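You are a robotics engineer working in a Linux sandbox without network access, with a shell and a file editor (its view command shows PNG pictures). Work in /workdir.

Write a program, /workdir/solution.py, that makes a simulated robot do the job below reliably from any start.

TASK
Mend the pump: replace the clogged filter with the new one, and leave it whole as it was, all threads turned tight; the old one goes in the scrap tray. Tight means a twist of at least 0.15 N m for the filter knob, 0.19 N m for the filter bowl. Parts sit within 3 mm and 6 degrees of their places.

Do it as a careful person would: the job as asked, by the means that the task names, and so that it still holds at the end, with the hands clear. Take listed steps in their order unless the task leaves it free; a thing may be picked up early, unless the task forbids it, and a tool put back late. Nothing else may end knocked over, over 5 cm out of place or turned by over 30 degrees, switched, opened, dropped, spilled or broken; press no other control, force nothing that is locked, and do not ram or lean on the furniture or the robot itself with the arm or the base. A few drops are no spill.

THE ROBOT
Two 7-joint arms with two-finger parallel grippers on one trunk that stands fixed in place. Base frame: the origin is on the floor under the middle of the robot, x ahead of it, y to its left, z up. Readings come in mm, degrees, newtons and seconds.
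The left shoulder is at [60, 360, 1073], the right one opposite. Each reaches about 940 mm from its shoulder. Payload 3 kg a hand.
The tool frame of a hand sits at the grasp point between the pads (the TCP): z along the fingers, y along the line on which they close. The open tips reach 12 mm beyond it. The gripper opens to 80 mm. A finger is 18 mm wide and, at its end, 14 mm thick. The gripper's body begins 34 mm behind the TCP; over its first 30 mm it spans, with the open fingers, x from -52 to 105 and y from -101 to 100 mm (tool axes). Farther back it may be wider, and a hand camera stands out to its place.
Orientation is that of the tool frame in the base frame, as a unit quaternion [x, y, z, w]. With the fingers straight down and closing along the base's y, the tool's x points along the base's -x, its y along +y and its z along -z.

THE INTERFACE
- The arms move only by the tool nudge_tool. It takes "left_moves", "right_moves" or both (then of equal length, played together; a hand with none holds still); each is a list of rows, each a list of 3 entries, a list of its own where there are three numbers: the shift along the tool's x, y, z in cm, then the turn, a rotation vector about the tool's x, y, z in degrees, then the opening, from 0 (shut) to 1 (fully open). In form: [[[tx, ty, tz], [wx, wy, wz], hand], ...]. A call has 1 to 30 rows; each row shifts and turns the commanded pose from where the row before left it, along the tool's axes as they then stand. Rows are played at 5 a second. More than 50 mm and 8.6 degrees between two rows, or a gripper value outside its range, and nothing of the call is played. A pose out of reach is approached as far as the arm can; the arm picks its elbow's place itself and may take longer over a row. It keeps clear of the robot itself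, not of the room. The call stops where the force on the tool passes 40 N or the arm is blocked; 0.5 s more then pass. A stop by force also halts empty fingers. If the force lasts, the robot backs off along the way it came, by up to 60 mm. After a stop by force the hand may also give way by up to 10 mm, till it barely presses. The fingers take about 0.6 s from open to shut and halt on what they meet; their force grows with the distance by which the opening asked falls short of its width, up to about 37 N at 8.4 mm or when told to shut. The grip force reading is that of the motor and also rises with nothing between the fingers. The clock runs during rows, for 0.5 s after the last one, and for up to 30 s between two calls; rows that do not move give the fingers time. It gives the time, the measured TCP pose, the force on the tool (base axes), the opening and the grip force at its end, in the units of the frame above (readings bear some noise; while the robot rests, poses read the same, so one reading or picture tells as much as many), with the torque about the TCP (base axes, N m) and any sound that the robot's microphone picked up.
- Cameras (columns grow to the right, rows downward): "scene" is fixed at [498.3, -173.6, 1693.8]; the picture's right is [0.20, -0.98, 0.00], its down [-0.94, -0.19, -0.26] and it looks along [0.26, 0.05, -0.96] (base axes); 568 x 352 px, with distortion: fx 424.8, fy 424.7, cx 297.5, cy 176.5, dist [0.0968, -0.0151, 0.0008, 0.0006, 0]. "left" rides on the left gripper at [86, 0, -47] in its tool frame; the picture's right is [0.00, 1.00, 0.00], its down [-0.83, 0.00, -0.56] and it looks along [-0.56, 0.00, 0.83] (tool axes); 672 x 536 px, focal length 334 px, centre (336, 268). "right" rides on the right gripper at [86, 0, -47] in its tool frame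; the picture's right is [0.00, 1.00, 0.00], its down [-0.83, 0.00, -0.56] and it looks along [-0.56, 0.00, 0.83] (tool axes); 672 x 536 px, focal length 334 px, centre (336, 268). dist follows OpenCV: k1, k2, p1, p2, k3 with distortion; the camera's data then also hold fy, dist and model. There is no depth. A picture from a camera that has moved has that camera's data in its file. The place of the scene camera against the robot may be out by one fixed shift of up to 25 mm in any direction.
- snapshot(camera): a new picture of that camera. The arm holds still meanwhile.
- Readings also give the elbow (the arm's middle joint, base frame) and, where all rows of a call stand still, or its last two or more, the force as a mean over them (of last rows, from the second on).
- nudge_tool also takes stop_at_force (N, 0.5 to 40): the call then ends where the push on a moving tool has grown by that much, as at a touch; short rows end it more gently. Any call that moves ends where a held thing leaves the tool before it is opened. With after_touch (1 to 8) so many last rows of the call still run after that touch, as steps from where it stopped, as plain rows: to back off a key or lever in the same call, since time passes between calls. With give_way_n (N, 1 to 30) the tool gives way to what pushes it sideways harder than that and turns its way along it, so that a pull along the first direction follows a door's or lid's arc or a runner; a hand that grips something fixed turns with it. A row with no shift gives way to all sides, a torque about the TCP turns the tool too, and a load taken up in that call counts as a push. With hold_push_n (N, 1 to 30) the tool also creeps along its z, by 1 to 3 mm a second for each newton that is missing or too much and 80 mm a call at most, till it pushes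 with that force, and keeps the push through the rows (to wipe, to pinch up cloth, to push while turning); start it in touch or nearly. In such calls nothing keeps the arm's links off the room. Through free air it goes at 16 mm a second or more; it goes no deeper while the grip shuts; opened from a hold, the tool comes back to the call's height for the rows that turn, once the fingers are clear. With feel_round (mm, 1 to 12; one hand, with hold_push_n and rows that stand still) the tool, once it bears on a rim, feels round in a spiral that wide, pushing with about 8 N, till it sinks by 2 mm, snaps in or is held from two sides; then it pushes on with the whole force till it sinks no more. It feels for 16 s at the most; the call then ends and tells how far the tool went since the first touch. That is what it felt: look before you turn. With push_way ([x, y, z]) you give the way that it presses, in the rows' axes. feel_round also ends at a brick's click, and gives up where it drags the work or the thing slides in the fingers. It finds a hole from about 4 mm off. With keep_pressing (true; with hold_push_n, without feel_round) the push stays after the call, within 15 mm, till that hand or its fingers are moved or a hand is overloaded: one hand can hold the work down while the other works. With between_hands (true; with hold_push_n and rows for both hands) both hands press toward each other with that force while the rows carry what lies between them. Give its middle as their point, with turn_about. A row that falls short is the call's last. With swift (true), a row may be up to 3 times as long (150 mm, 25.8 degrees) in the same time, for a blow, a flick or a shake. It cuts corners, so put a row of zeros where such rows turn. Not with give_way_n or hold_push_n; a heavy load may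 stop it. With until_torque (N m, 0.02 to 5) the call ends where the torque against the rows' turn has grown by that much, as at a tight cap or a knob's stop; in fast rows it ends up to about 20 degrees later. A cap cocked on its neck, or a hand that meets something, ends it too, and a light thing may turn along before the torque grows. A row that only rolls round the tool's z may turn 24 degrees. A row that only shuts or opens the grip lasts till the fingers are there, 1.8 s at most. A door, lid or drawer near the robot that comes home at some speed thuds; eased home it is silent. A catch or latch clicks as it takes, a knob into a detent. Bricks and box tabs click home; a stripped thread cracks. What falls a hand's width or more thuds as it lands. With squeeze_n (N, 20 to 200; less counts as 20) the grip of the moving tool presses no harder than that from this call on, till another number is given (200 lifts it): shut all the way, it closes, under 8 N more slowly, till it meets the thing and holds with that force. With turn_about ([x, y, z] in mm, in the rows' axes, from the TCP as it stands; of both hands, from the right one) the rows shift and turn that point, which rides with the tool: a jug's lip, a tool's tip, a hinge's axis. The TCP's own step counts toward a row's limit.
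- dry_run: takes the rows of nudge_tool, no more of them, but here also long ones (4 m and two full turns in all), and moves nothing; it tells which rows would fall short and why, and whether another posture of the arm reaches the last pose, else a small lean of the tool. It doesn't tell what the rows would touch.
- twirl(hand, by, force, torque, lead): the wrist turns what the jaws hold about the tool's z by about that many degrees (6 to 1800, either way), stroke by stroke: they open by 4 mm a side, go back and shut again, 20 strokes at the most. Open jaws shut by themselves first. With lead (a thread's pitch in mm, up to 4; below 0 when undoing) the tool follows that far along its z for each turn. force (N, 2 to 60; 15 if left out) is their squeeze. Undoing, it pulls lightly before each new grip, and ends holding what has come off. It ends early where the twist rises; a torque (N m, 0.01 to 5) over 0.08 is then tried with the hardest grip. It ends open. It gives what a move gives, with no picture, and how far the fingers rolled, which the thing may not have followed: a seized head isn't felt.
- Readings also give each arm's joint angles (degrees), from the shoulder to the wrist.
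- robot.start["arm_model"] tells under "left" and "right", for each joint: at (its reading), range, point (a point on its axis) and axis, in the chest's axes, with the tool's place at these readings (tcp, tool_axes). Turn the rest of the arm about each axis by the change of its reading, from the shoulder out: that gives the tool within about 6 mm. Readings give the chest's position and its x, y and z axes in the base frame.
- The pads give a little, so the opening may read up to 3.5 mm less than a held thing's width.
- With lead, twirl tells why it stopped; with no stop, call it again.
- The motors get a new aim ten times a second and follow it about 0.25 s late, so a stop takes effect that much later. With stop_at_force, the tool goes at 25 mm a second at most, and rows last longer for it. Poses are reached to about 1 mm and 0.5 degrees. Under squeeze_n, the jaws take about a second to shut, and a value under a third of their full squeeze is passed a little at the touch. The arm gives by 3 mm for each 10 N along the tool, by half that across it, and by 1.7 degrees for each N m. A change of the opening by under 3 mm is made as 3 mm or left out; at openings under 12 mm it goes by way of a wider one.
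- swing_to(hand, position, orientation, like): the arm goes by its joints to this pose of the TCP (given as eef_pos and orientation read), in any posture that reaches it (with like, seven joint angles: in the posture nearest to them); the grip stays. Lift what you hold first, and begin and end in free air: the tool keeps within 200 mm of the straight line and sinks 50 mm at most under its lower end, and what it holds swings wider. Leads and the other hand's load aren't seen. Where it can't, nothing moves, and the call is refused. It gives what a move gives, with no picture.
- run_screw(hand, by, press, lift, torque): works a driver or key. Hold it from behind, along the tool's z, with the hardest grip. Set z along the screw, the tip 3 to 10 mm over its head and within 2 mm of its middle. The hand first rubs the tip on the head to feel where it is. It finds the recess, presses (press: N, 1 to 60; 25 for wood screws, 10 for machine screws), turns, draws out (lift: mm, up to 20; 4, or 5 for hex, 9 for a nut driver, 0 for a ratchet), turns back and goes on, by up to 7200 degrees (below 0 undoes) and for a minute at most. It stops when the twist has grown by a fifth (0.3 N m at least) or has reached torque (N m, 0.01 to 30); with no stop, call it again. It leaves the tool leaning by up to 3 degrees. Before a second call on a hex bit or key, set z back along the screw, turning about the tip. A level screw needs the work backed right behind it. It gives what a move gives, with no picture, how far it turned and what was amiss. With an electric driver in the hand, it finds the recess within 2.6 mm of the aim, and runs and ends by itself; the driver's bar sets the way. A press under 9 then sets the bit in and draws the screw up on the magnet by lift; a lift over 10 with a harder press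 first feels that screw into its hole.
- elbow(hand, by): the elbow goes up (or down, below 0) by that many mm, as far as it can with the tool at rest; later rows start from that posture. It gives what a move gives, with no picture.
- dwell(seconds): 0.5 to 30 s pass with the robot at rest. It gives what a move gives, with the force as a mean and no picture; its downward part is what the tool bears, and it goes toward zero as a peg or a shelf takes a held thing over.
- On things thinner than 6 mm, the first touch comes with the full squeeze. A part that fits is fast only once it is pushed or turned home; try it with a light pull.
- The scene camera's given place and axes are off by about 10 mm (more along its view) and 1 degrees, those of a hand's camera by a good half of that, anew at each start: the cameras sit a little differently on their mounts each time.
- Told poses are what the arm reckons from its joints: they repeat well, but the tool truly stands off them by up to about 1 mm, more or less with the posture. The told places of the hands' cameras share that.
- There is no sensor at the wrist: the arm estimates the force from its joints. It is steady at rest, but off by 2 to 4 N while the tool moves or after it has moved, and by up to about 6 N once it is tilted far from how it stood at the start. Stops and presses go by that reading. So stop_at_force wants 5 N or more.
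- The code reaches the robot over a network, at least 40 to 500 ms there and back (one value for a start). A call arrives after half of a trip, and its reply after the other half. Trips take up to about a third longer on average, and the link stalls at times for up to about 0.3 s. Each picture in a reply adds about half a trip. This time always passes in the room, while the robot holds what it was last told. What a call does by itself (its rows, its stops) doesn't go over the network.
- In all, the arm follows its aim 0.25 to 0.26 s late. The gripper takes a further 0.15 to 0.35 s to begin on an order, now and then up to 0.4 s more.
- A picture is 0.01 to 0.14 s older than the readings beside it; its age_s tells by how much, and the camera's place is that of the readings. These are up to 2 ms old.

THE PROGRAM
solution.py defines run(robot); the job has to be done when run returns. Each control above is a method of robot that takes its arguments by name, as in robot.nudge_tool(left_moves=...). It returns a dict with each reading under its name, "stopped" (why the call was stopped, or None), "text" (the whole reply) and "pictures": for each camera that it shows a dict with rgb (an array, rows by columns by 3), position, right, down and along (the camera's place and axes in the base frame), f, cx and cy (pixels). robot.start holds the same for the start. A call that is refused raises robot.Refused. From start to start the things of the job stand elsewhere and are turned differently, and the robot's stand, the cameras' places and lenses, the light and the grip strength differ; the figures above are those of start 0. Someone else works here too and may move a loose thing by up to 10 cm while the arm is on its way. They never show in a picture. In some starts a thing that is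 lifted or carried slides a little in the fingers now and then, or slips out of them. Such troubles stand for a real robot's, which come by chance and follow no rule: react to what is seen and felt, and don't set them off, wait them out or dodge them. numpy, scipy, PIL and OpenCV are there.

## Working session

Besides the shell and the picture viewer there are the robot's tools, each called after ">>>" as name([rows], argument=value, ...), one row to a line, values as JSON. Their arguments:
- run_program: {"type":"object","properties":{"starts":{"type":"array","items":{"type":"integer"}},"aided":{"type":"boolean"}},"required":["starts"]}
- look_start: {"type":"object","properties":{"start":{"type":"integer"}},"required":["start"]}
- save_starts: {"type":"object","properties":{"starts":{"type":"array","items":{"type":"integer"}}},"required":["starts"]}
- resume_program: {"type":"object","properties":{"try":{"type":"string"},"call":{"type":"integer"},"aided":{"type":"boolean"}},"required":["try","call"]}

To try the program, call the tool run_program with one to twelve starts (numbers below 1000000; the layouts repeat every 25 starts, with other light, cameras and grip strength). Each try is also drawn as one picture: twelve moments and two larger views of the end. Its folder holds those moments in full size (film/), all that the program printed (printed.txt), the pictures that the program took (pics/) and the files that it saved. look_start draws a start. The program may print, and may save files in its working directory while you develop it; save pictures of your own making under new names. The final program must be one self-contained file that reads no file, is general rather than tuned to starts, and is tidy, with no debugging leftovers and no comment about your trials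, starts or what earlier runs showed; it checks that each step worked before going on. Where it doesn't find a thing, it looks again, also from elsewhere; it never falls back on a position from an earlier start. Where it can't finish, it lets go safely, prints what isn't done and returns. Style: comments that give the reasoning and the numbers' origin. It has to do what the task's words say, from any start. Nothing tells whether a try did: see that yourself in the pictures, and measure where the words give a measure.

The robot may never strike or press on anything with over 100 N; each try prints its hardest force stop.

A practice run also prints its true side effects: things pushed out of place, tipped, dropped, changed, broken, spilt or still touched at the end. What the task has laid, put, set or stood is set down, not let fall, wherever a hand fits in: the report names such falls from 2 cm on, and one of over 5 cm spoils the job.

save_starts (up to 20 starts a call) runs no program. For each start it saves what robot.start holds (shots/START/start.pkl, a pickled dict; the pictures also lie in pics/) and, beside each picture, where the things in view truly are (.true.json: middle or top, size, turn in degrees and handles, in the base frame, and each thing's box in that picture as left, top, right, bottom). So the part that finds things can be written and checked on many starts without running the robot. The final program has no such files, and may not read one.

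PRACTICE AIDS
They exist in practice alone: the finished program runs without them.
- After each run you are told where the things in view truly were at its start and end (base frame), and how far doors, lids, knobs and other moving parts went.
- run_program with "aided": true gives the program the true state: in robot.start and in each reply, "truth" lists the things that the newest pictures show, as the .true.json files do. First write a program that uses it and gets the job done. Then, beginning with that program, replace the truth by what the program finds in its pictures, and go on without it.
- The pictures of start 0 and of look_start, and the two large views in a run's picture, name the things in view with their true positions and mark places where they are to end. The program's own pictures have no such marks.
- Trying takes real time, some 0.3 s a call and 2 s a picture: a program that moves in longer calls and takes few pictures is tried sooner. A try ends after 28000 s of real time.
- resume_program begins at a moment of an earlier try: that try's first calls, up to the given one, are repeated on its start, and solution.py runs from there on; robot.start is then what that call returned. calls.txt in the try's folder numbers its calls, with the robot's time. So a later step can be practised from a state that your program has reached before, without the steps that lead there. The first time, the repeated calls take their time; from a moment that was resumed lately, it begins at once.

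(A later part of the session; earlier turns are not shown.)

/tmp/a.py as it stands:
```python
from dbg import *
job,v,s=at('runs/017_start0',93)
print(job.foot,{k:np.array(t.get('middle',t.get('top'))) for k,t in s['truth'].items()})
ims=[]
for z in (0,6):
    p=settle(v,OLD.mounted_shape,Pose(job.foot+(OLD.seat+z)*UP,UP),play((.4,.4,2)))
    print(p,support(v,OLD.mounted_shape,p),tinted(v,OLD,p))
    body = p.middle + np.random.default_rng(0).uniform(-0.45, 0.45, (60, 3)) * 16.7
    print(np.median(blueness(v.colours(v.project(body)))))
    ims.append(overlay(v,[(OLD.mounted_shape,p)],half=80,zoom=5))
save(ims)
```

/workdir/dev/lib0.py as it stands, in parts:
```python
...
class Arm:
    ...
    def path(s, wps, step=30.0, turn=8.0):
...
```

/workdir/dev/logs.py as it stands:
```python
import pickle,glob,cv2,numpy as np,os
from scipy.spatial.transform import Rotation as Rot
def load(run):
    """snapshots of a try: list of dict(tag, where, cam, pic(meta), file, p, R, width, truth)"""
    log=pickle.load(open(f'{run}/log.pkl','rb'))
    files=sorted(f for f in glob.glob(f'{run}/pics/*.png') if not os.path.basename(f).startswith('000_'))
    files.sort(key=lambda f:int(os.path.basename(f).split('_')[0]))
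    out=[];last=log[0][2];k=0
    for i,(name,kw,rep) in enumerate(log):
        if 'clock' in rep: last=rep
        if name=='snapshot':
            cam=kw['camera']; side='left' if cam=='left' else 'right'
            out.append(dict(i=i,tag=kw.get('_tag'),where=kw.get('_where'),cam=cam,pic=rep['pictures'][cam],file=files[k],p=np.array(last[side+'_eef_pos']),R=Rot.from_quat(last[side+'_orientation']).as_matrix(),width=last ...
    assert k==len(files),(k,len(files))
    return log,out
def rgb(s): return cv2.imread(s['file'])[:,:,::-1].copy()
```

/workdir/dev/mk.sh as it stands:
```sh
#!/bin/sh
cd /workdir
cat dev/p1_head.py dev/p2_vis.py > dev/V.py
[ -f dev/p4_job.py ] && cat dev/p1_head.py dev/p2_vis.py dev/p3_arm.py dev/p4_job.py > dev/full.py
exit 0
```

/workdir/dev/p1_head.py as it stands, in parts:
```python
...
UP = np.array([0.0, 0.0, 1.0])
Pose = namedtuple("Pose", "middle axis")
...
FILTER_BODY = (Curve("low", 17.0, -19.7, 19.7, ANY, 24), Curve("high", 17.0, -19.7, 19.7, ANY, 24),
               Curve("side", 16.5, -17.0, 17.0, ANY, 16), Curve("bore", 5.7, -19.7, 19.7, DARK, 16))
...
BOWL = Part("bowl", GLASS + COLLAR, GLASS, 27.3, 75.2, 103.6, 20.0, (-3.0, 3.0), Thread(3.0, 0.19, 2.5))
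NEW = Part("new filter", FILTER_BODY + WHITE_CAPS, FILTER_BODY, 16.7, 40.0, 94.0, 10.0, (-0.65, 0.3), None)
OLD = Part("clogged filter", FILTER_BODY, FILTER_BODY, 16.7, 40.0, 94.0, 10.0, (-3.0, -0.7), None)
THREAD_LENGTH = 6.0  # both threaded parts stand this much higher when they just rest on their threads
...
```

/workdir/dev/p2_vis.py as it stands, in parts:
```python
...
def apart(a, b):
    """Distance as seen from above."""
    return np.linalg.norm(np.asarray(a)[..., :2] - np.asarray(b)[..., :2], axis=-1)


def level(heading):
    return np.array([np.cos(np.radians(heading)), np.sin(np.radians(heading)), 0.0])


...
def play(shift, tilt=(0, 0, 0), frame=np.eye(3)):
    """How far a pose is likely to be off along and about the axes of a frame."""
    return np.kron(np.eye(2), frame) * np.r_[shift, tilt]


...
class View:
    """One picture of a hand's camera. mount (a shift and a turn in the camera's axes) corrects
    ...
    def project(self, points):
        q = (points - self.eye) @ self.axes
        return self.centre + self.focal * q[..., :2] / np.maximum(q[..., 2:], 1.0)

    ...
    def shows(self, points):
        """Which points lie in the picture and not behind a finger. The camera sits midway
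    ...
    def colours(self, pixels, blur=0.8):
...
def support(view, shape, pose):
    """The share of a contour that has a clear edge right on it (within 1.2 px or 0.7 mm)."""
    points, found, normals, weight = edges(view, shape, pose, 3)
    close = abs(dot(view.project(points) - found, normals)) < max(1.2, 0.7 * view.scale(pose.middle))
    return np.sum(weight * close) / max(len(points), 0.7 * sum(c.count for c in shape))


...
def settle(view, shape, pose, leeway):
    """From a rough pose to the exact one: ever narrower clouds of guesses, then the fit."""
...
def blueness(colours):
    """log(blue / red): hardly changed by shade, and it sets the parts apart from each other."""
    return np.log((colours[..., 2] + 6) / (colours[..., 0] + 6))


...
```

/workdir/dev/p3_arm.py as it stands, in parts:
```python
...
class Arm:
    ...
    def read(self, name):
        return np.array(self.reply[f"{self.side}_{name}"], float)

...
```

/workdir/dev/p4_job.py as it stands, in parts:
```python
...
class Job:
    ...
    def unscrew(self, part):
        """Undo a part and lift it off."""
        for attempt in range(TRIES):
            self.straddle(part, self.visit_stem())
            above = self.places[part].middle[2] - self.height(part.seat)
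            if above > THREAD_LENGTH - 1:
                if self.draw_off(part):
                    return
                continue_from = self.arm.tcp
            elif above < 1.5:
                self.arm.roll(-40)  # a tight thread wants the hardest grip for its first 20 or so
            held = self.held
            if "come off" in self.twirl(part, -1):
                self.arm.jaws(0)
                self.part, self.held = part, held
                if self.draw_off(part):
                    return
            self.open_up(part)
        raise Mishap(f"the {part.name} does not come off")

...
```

View /tmp/m.png

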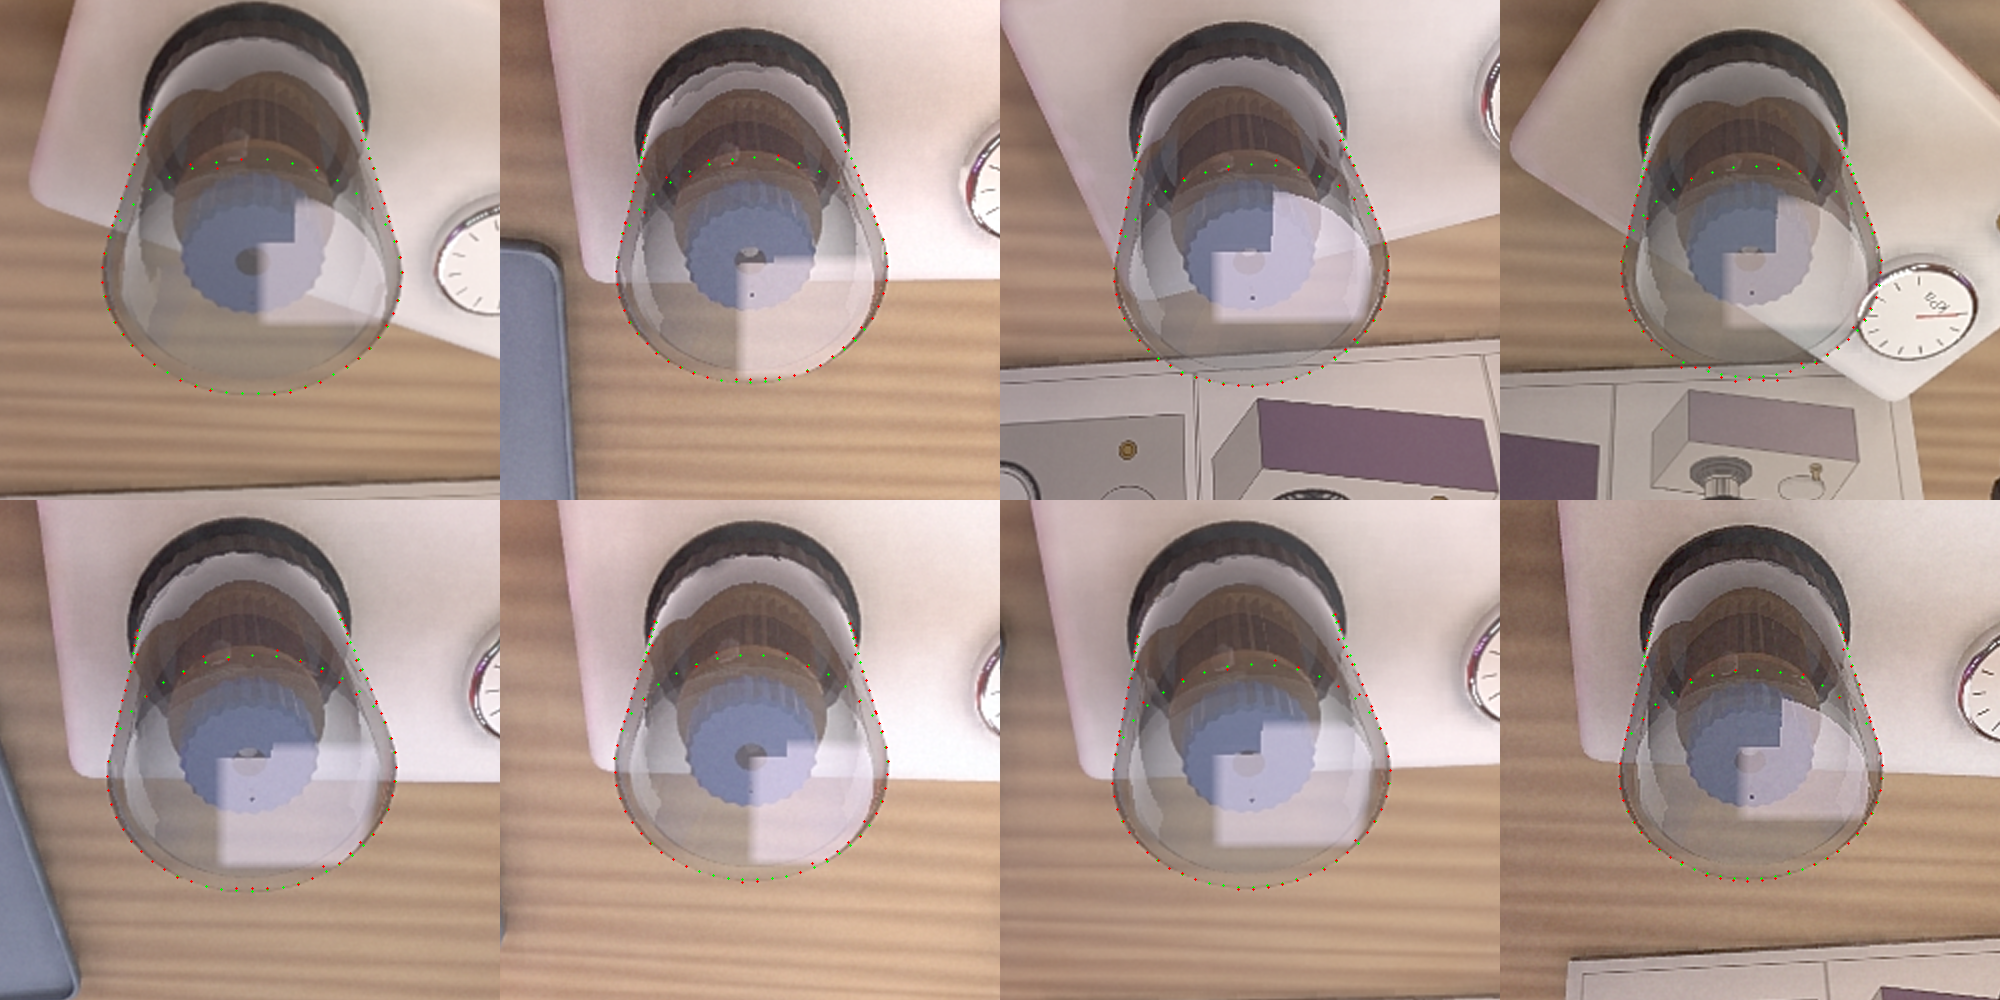

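```bash
cd /workdir; echo $PYTHONPATH; cat > dev/py <<'EOF'
#!/bin/sh
cd /workdir; PYTHONPATH=$PYTHONPATH:/workdir/dev exec python3 "$@"
EOF
chmod +x dev/py; dev/py /tmp/a.py
```

```text
[ 706.24 -163.46  739.6 ] {'vacuum therapy pump': array(None, dtype=object), 'filter': array(None, dtype=object), 'filter knob': array(None, dtype=object), 'filter bowl': array(None, dtype=object), 'clogged filter': array(None, dtype=object), 'scrap': array([759.,  73., 744.]), 'spares tray': array(None, dtype=object), 'scrap tray': array(None, dtype=object), 'leaflet': array(None, dtype=object)}
Pose(middle=array([ 706.5 , -163.7 ,  832.93]), axis=array([0., 0., 1.])) 0.9120039285630133 False
-0.62714946
Pose(middle=array([ 706.38, -163.71,  833.14]), axis=array([0., 0., 1.])) 0.9245097204860496 False
-0.62725234
```

View /tmp/m.png

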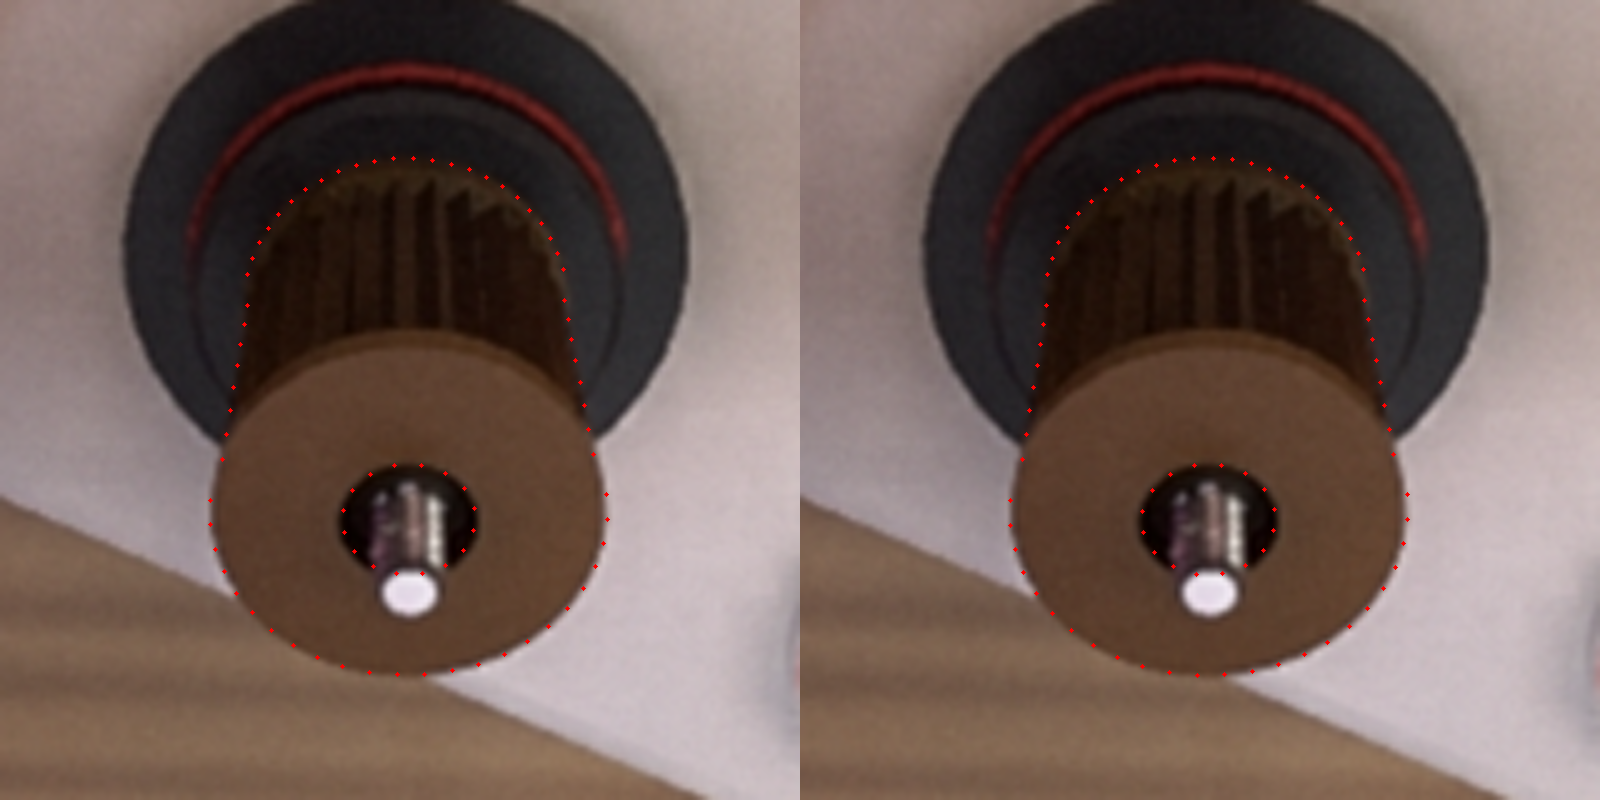

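```bash
cd /workdir; cat > /tmp/a.py <<'EOF'
from dbg import *
import glob,pickle,os,json
log,S=load('runs/017_start0')
print(S[-1]['truth'])
print(os.listdir('shots')); print(os.listdir('shots/3/pics'))
print(open(glob.glob('shots/3/pics/*right*.true.json')[0]).read()[:1500])
for r in sorted(glob.glob('runs/*')):
    if os.path.exists(r+'/log.pkl'):
        try: print(r,len(load(r)[1]))
        except Exception as e: print(r,'x',e)
EOF
dev/py /tmp/a.py
```

```text
{'vacuum therapy pump': {'name': 'vacuum therapy pump', 'centre': [723.0, -132.0, 802.0], 'size': [180.0, 110.0, 124.0], 'yaw': -118.0, 'tilt': 0, 'foot_top_z': [740.0, 864.0]}, 'filter': {'name': 'filter', 'centre': [770.0, -367.0, 764.0], 'size': [34.0, 32.0, 40.0], 'yaw': -110.0, 'tilt': 0, 'foot_top_z': [744.0, 784.0]}, 'filter knob': {'name': 'filter knob', 'centre': [610.0, -340.0, 747.0], 'size': [28.0, 27.0, 15.0], 'yaw': 157.0, 'tilt': 0, 'foot_top_z': [740.0, 755.0]}, 'filter bowl': {'name': 'filter bowl', 'centre': [571.0, -120.0, 777.0], 'size': [55.0, 55.0, 75.0], 'yaw': 61.0, 'tilt': 0, 'foot_top_z': [740.0, 815.0]}, 'clogged filter': {'name': 'clogged filter', 'centre': [706.0, -163.0, 834.0], 'size': [34.0, 32.0, 40.0], 'yaw': -118.0, 'tilt': 0, 'foot_top_z': [814.0, 854.0]}, 'scrap': {'name': 'scrap', 'top': [759.0, 73.0, 744.0], 'size': [124.0, 144.0], 'yaw': -87.0}, 'ribbed pale wheel': {'name': 'ribbed pale wheel', 'centre': [800.0, -630.0, 750.0], 'size': [44.0, 42.0, 20.0], 'yaw': 9.0, 'tilt': 0, 'foot_top_z': [740.0, 760.0]}, 'spares tray': {'name': 'spares tray', 'centre': [832.0, -358.0, 746.0], 'size': [150.0, 200.0, 12.0], 'yaw': -110.0, 'tilt': 0, 'foot_top_z': [740.0, 752.0]}}
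['3', '23', '8', '5', '17', '21', '9', '2', '11', '13', '6', '14', '19', '24', '7', '0', '22', '20', '10', '18', '15', '12', '16', '4', '1']
['000_scene.png', '000_left.json', '000_left.png', '000_scene.json', '000_scene.true.json', '000_right.true.json', '000_right.png', '000_left.true.json', '000_right.json']
{"time_s": 0.0, "things": [{"name": "vacuum therapy pump", "centre": [832.0, -134.0, 802.0], "size": [180.0, 110.0, 124.0], "yaw": -78.0, "tilt": 0, "foot_top_z": [740.0, 864.0], "box": [410, 322, 537, 403]}, {"name": "filter", "centre": [774.0, -394.0, 764.0], "size": [34.0, 32.0, 40.0], "yaw": -88.0, "tilt": 0, "foot_top_z": [744.0, 784.0], "box": [300, 317, 323, 351]}, {"name": "filter knob", "centre": [840.0, -170.0, 861.0], "size": [28.0, 27.0, 15.0], "yaw": -78.0, "tilt": 0, "foot_top_z": [854.0, 869.0], "box": [454, 408, 466, 426]}, {"name": "filter bowl", "centre": [840.0, -170.0, 844.0], "size": [55.0, 55.0, 75.0], "yaw": -78.0, "tilt": 0, "foot_top_z": [806.0, 881.0], "box": [436, 372, 473, 438]}, {"name": "clogged filter", "centre": [840.0, -170.0, 834.0], "size": [34.0, 32.0, 40.0], "yaw": -78.0, "tilt": 0, "foot_top_z": [814.0, 854.0], "box": [444, 381, 470, 416]}, {"name": "scrap", "top": [773.0, 108.0, 744.0], "size": [124.0, 144.0], "yaw": -112.0}]}
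runs/011_start1 31
runs/011_start15 54
runs/011_start3 53
runs/011_start9 13
runs/012_start1 0
runs/012_start26 0
runs/012_start7 0
runs/013_start1 41
runs/013_start9 41
runs/014_start10 9
runs/014_start11 9
runs/014_start12 9
runs/014_start13 9
runs/014_start14 9
runs/014_start2 9
runs/014_start4 9
runs/014_start5 9
runs/014_start6 9
runs/014_start8 9
runs/015_start9 1
runs/017_start0 37
```

```bash
cd /workdir; cat > /tmp/a.py <<'EOF'
from dbg import *
import glob,pickle,os,json
M=pickle.load(open('dev/mounts3.pkl','rb'))
def view(s,m): return View(dict(s['pic'],rgb=rgb(s)),m,s['p'],s['R'],s['width'])
res={'filter':[], 'clogged filter':[]}
for r in sorted(glob.glob('runs/*')):
    if not os.path.exists(r+'/log.pkl'): continue
    log,S=load(r)
    m=M.get(r)
    if m is None:
        j=log[-1][1].get('_job')
        if not j: continue
        m=j['mount']
    for s in S:
        if s['cam']!='right': continue
        v=None
        for name in res:
            t=s['truth'].get(name)
            if not t or t['tilt']>5: continue
            c=np.array(t['centre'])
            b=s['truth'].get('filter bowl'); k=s['truth'].get('filter knob')
            if b and apart(b['centre'],c)<20: continue
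            v=v or view(s,m)
            p=settle(v,FILTER_BODY,Pose(c,UP),play((1,1,1)))
            q=support(v,FILTER_BODY,p)
            if q<0.55: continue
            body=p.middle+np.random.default_rng(0).uniform(-0.45,0.45,(60,3))*16.7
            cap=p.middle+20*UP+11.5*level(np.arange(0,360,15)[:,None]*np.ones(1))[:,:,0].T if 0 else p.middle+20*UP+11.5*np.array([level(a) for a in range(0,360,15)])
            cb=np.median(v.colours(v.project(body)),0); cc=np.median(v.colours(v.project(cap))[v.shows(cap)],0)
            ref=np.median(v.rgb.reshape(-1,3),0); hi=np.percentile(v.rgb.reshape(-1,3),95,axis=0)
            res[name].append((r[5:],s['tag'][:28],q,cb,cc,ref,hi,bool(k and apart(k['centre'],c)<10)))
for name,L in res.items():
    print(name)
    seen={}
    for r,tag,q,cb,cc,ref,hi,kn in L:
        if kn: continue
        seen[r]=seen.get(r,0)+1
        if seen[r]>4: continue
        print(f"{r:14s}{tag:30s}{q:.2f} body {cb.round()} {blueness(cb):.2f} cap {cc.round()} {blueness(cc):.2f} med {ref} {blueness(ref):.2f} hi {hi}")
EOF
dev/py /tmp/a.py
```

```text
filter
011_start15   survey                        0.83 body [74. 62. 58.] -0.22 cap [195. 178. 186.] -0.05 med [131.  96.  76.] -0.51 hi [179. 160. 155.]
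011_start15   survey2                       0.78 body [158. 143. 145.] -0.08 cap [183. 170. 176.] -0.04 med [107.  76.  66.] -0.45 hi [162. 145. 144.]
011_start15   hover filter bowl             0.90 body [56. 46. 42.] -0.26 cap [181. 164. 172.] -0.05 med [119.  88.  71.] -0.48 hi [173. 154. 147.]
011_start15   ring bowl                     0.76 body [54. 45. 42.] -0.22 cap [168. 153. 160.] -0.05 med [106.  77.  63.] -0.48 hi [194. 182. 179.]
011_start3    survey                        0.78 body [125. 106. 101.] -0.20 cap [215. 194. 205.] -0.04 med [149. 106.  86.] -0.52 hi [201. 178. 174.]
011_start3    survey2                       0.81 body [173. 154. 153.] -0.12 cap [210. 189. 194.] -0.08 med [112.  77.  68.] -0.47 hi [161. 140. 134.]
011_start3    ring bowl                     0.58 body [83. 73. 66.] -0.20 cap [200. 181. 188.] -0.06 med [129.  95.  80.] -0.45 hi [205. 189. 182.]
011_start3    ring bowl                     0.85 body [81. 72. 69.] -0.14 cap [211. 191. 199.] -0.06 med [126. 100.  88.] -0.34 hi [213. 187. 177.]
013_start1    survey                        0.84 body [66. 54. 50.] -0.25 cap [185. 167. 174.] -0.06 med [119.  84.  68.] -0.52 hi [169. 149. 146.]
013_start1    survey2                       0.78 body [120.  99.  94.] -0.24 cap [218. 199. 204.] -0.07 med [111.  75.  68.] -0.46 hi [175. 150. 145.]
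013_start1    hover filter bowl             0.88 body [72. 60. 56.] -0.23 cap [201. 182. 190.] -0.05 med [134.  97.  80.] -0.49 hi [194. 173. 166.]
013_start1    ring bowl                     0.72 body [77. 65. 60.] -0.22 cap [215. 192. 202.] -0.06 med [138.  99.  83.] -0.48 hi [237. 224. 222.]
013_start9    survey                        0.75 body [125. 111. 108.] -0.14 cap [172. 157. 159.] -0.08 med [122.  87.  68.] -0.55 hi [173. 154. 140.]
013_start9    survey2                       0.80 body [207. 187. 180.] -0.13 cap [230. 208. 203.] -0.12 med [121.  84.  72.] -0.49 hi [190. 166. 157.]
013_start9    hover filter bowl             0.73 body [88. 74. 69.] -0.23 cap [200. 181. 181.] -0.09 med [133.  98.  81.] -0.47 hi [212. 192. 180.]
013_start9    ring bowl                     0.75 body [95. 88. 84.] -0.11 cap [210. 191. 190.] -0.10 med [127.  98.  80.] -0.44 hi [212. 188. 175.]
014_start10   survey                        0.81 body [78. 66. 60.] -0.25 cap [193. 171. 177.] -0.08 med [133.  96.  75.] -0.54 hi [173. 148. 140.]
014_start10   survey2                       0.77 body [194. 171. 174.] -0.10 cap [211. 190. 195.] -0.08 med [124.  85.  72.] -0.51 hi [177. 152. 146.]
014_start10   far bowl                      0.87 body [84. 73. 67.] -0.21 cap [198. 177. 184.] -0.07 med [135.  97.  78.] -0.52 hi [185. 162. 152.]
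014_start10   ring bowl                     0.73 body [77. 68. 63.] -0.17 cap [209. 186. 193.] -0.07 med [143. 104.  85.] -0.49 hi [254. 243. 235.]
014_start11   survey                        0.71 body [134. 118. 119.] -0.12 cap [181. 163. 172.] -0.05 med [136.  98.  82.] -0.48 hi [212. 177. 172.]
014_start11   survey2                       0.69 body [220. 195. 198.] -0.10 cap [242. 218. 223.] -0.08 med [119.  79.  74.] -0.45 hi [206. 174. 172.]
014_start11   far bowl                      0.71 body [112.  93.  91.] -0.19 cap [210. 188. 199.] -0.05 med [153. 110.  93.] -0.47 hi [242. 205. 199.]
014_start11   ring bowl                     0.90 body [75. 61. 55.] -0.29 cap [192. 171. 180.] -0.06 med [141.  99.  91.] -0.42 hi [241. 211. 204.]
014_start12   survey                        0.81 body [154. 136. 139.] -0.09 cap [188. 169. 182.] -0.03 med [137.  97.  80.] -0.51 hi [180. 158. 153.]
014_start12   survey2                       0.79 body [203. 184. 189.] -0.07 cap [214. 195. 203.] -0.05 med [113.  76.  70.] -0.45 hi [164. 132. 135.]
014_start12   far bowl                      0.91 body [176. 157. 161.] -0.08 cap [204. 183. 193.] -0.05 med [131.  96.  81.] -0.45 hi [183. 161. 159.]
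014_start12   ring bowl                     0.86 body [81. 72. 73.] -0.10 cap [214. 192. 203.] -0.05 med [138. 104.  87.] -0.44 hi [222. 195. 191.]
014_start13   survey                        0.76 body [94. 79. 73.] -0.23 cap [183. 163. 166.] -0.09 med [131.  94.  73.] -0.55 hi [179. 152. 145.]
014_start13   survey2                       0.82 body [202. 181. 181.] -0.11 cap [212. 190. 191.] -0.10 med [111.  77.  66.] -0.49 hi [174. 151. 145.]
014_start13   far bowl                      0.74 body [134. 115. 108.] -0.20 cap [193. 173. 177.] -0.08 med [137. 100.  80.] -0.51 hi [197. 175. 165.]
014_start13   ring bowl                     0.81 body [85. 75. 68.] -0.20 cap [226. 203. 209.] -0.08 med [140. 108.  84.] -0.48 hi [227. 204. 192.]
014_start14   survey                        0.72 body [153. 139. 148.] -0.03 cap [199. 185. 202.] 0.01 med [143. 104.  88.] -0.46 hi [196. 176. 175.]
014_start14   survey2                       0.84 body [197. 177. 185.] -0.06 cap [232. 216. 228.] -0.02 med [123.  85.  80.] -0.41 hi [180. 142. 148.]
014_start14   far bowl                      0.80 body [104.  88.  87.] -0.17 cap [208. 192. 207.] -0.00 med [147. 107.  90.] -0.47 hi [203. 183. 183.]
014_start14   ring bowl                     0.87 body [81. 68. 65.] -0.20 cap [200. 184. 199.] -0.01 med [139. 102.  89.] -0.42 hi [214. 192. 194.]
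014_start2    survey                        0.79 body [196. 176. 181.] -0.07 cap [226. 205. 221.] -0.02 med [162. 116.  97.] -0.49 hi [221. 195. 192.]
014_start2    survey2                       0.75 body [237. 227. 234.] -0.01 cap [247. 239. 246.] -0.00 med [144.  98.  92.] -0.43 hi [209. 181. 178.]
014_start2    far bowl                      0.77 body [142. 123. 121.] -0.15 cap [232. 214. 226.] -0.02 med [164. 119.  99.] -0.48 hi [224. 200. 197.]
014_start2    ring bowl                     0.89 body [100.  85.  80.] -0.21 cap [241. 221. 235.] -0.02 med [169. 124. 107.] -0.44 hi [243. 224. 225.]
014_start4    survey                        0.86 body [182. 163. 170.] -0.06 cap [204. 185. 198.] -0.03 med [146. 104.  87.] -0.49 hi [198. 173. 168.]
014_start4    survey2                       0.80 body [234. 213. 219.] -0.06 cap [242. 221. 229.] -0.06 med [125.  86.  80.] -0.42 hi [188. 150. 150.]
014_start4    far bowl                      0.79 body [176. 158. 162.] -0.08 cap [221. 201. 213.] -0.04 med [152. 109.  92.] -0.48 hi [210. 186. 182.]
014_start4    ring bowl                     0.87 body [117.  99.  97.] -0.18 cap [216. 195. 207.] -0.04 med [145. 105.  92.] -0.43 hi [230. 206. 205.]
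014_start5    survey                        0.75 body [113.  96.  94.] -0.17 cap [171. 154. 161.] -0.05 med [122.  86.  69.] -0.53 hi [168. 146. 139.]
014_start5    survey2                       0.72 body [199. 178. 178.] -0.11 cap [213. 194. 198.] -0.07 med [112.  74.  67.] -0.48 hi [172. 137. 133.]
014_start5    far bowl                      0.83 body [134. 117. 116.] -0.14 cap [176. 159. 166.] -0.06 med [120.  85.  69.] -0.52 hi [172. 150. 143.]
014_start5    ring bowl                     0.60 body [121. 102.  95.] -0.22 cap [199. 179. 186.] -0.07 med [131.  95.  81.] -0.45 hi [205. 183. 177.]
014_start6    survey                        0.81 body [182. 161. 170.] -0.07 cap [210. 186. 200.] -0.05 med [150. 105.  87.] -0.52 hi [199. 173. 170.]
014_start6    survey2                       0.83 body [211. 188. 193.] -0.09 cap [218. 196. 203.] -0.07 med [119.  80.  74.] -0.45 hi [171. 145. 143.]
014_start6    far bowl                      0.78 body [119. 102. 104.] -0.13 cap [203. 179. 189.] -0.07 med [138.  97.  82.] -0.49 hi [192. 167. 166.]
014_start6    ring bowl                     0.81 body [76. 66. 66.] -0.14 cap [202. 177. 188.] -0.07 med [135.  96.  83.] -0.46 hi [207. 179. 178.]
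014_start8    survey                        0.71 body [123. 104. 107.] -0.13 cap [229. 204. 216.] -0.05 med [157. 111.  91.] -0.52 hi [222. 192. 184.]
014_start8    survey2                       0.74 body [207. 187. 189.] -0.09 cap [237. 224. 229.] -0.03 med [133.  89.  83.] -0.45 hi [200. 172. 166.]
014_start8    far bowl                      0.83 body [115.  97.  93.] -0.20 cap [239. 217. 227.] -0.05 med [165. 117.  96.] -0.52 hi [234. 206. 198.]
014_start8    ring bowl                     0.79 body [87. 75. 72.] -0.18 cap [214. 189. 200.] -0.07 med [140.  99.  81.] -0.52 hi [218. 206. 203.]
017_start0    find_pump                     0.85 body [112.  98.  99.] -0.12 cap [177. 164. 173.] -0.02 med [123.  89.  72.] -0.50 hi [171. 154. 148.]
017_start0    find_pump                     0.75 body [65. 58. 55.] -0.15 cap [194. 178. 187.] -0.04 med [127.  93.  76.] -0.48 hi [214. 203. 202.]
017_start0    find_pump                     0.91 body [71. 59. 54.] -0.24 cap [183. 169. 177.] -0.03 med [123.  90.  75.] -0.47 hi [177. 159. 152.]
017_start0    survey<find_pump              0.74 body [178. 157. 157.] -0.12 cap [212. 195. 200.] -0.06 med [110.  77.  70.] -0.42 hi [160. 141. 137.]
clogged filter
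011_start15   hover clogged filter          0.95 body [72. 46. 31.] -0.74 cap [72. 46. 32.] -0.73 med [117.  86.  70.] -0.48 hi [180. 160. 153.]
011_start15   grip old                      0.88 body [21.  8.  4.] -0.98 cap [22. 10.  7.] -0.79 med [97. 73. 59.] -0.46 hi [155. 136. 127.]
011_start15   lifted old                    0.97 body [29. 13.  6.] -1.09 cap [29. 14.  8.] -0.95 med [119.  86.  70.] -0.50 hi [190. 168. 163.]
011_start15   set old                       0.99 body [17.  5.  3.] -0.98 cap [71. 49. 35.] -0.63 med [84. 46. 35.] -0.79 hi [150. 112.  85.]
011_start3    hover clogged filter          0.93 body [87. 55. 33.] -0.86 cap [87. 57. 37.] -0.77 med [139. 110.  96.] -0.35 hi [232. 210. 202.]
011_start3    grip old                      0.93 body [33. 16.  7.] -1.11 cap [41. 26. 17.] -0.73 med [125.  98.  82.] -0.40 hi [219. 200. 193.]
011_start3    lifted old                    1.00 body [31. 15.  6.] -1.11 cap [37. 21. 13.] -0.80 med [127. 100.  83.] -0.40 hi [216. 196. 188.]
011_start3    set old                       0.87 body [17.  5.  2.] -1.03 cap [88. 61. 39.] -0.73 med [94. 56. 40.] -0.78 hi [163. 119.  90.]
013_start1    hover clogged filter          0.96 body [77. 49. 33.] -0.75 cap [83. 54. 38.] -0.71 med [134.  97.  79.] -0.50 hi [197. 175. 167.]
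013_start1    grip clogged filter           0.88 body [23.  9.  4.] -1.08 cap [32. 18. 12.] -0.78 med [114.  86.  70.] -0.46 hi [185. 165. 160.]
013_start1    lifted old                    0.94 body [21.  8.  3.] -1.05 cap [31. 16.  9.] -0.89 med [117.  83.  67.] -0.52 hi [175. 155. 149.]
013_start1    scrapped                      0.95 body [59. 30. 16.] -1.09 cap [133.  96.  63.] -0.70 med [134.  97.  74.] -0.56 hi [193. 173. 166.]
013_start9    hover clogged filter          0.95 body [79. 53. 35.] -0.74 cap [80. 54. 35.] -0.74 med [128.  94.  76.] -0.49 hi [211. 192. 178.]
013_start9    grip clogged filter           0.88 body [29. 15.  8.] -0.94 cap [33. 19. 10.] -0.89 med [109.  84.  69.] -0.43 hi [206. 188. 176.]
013_start9    lifted old                    0.97 body [34. 18.  8.] -1.05 cap [36. 20. 11.] -0.93 med [130.  95.  77.] -0.49 hi [218. 198. 184.]
013_start9    scrapped                      0.95 body [61. 30. 13.] -1.24 cap [119.  85.  52.] -0.77 med [105.  69.  57.] -0.57 hi [156. 124. 117.]
017_start0    visit_stem<find<scrap         0.92 body [90. 61. 45.] -0.64 cap [92. 63. 46.] -0.63 med [123.  89.  74.] -0.48 hi [182. 163. 156.]
017_start0    find<scrap                    0.90 body [86. 58. 42.] -0.64 cap [88. 60. 44.] -0.63 med [116.  83.  69.] -0.49 hi [171. 152. 146.]
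017_start0    find<scrap                    0.87 body [109.  77.  58.] -0.60 cap [112.  79.  59.] -0.60 med [119.  86.  71.] -0.48 hi [200. 177. 173.]
017_start0    find<scrap                    0.82 body [136. 103.  76.] -0.55 cap [143. 107.  78.] -0.58 med [137.  98.  80.] -0.51 hi [187. 168. 164.]
```

```bash
cd /workdir; python3 - <<'EOF'
import re
p='dev/p1_head.py'; s=open(p).read()
s=s.replace('(-0.65, 0.3)','(-0.43, 0.25)').replace('(-3.0, -0.7)','(-3.0, -0.43)')
open(p,'w').write(s)
p='dev/p4_job.py'; s=open(p).read()
s=s.replace("                continue_from = self.arm.tcp\n","")
open(p,'w').write(s)
EOF
cat > dev/b.sh <<'EOF'
#!/bin/sh
cd /workdir; dev/mk.sh; cat dev/full.py $1 dev/log_tail.py > solution.py; python3 -m py_compile solution.py && echo built
EOF
chmod +x dev/b.sh; dev/b.sh
```

```text
built
```

>>> run_program(starts=[0,3], aided=true)

```text
start 0: the program ran to its end; ended at 945 s after 325 calls; force stops 0; side effects: none; picture: runs/018_start0/film.png
truly, at the start (base frame, mm): vacuum therapy pump middle [723.0, -132.0, 802.0], turned -118.0 degrees; filter middle [770.0, -367.0, 764.0], turned -110.0 degrees; filter knob middle [706.0, -163.0, 861.0], turned -118.0 degrees; filter bowl middle [706.0, -163.0, 844.0], turned -118.0 degrees; clogged filter middle [706.0, -163.0, 834.0], turned -118.0 degrees; scrap top [759.0, 73.0, 744.0], turned -87.0 degrees; scrap tray middle [759.0, 73.0, 754.0], turned -87.0 degrees
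truly, at the end (base frame, mm): vacuum therapy pump middle [722.0, -134.0, 802.0], turned -118.0 degrees; filter middle [704.0, -166.0, 834.0], turned -108.0 degrees; filter knob middle [705.0, -166.0, 861.0], turned 57.0 degrees; filter bowl middle [705.0, -166.0, 844.0], turned 44.0 degrees; clogged filter middle [775.0, 74.0, 764.0], turned -85.0 degrees; scrap top [759.0, 73.0, 744.0], turned -87.0 degrees; spares tray middle [832.0, -358.0, 746.0], turned -110.0 degrees; scrap tray middle [759.0, 73.0, 754.0], turned -87.0 degrees
knob [0.19 0.17 0.21 0.36 0.42]
Trying to screw the bowl on tight: the bowl does not go onto the stem.
bowl [0.23 0.35 0.41]
Done: the filter is changed, and knob and bowl are tight.

start 3: the program ran to its end; ended at 923 s after 342 calls; force stops 0; side effects: none; picture: runs/018_start3/film.png
truly, at the start (base frame, mm): vacuum therapy pump middle [832.0, -134.0, 802.0], turned -78.0 degrees; filter middle [774.0, -394.0, 764.0], turned -88.0 degrees; filter knob middle [840.0, -170.0, 861.0], turned -78.0 degrees; filter bowl middle [840.0, -170.0, 844.0], turned -78.0 degrees; clogged filter middle [840.0, -170.0, 834.0], turned -78.0 degrees; scrap top [773.0, 108.0, 744.0], turned -112.0 degrees
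truly, at the end (base frame, mm): vacuum therapy pump middle [830.0, -137.0, 802.0], turned -81.0 degrees; filter middle [836.0, -172.0, 834.0], turned -90.0 degrees; filter knob middle [836.0, -172.0, 861.0], turned 128.0 degrees; filter bowl middle [836.0, -172.0, 844.0], turned 85.0 degrees; clogged filter middle [744.0, 105.0, 764.0], turned -75.0 degrees; scrap top [773.0, 108.0, 744.0], turned -112.0 degrees; spares tray middle [827.0, -361.0, 746.0], turned -88.0 degrees
knob [0.13 0.15 0.23 0.35 0.31]
bowl [0.28 0.29 0.36 0.41]
Done: the filter is changed, and knob and bowl are tight.
```

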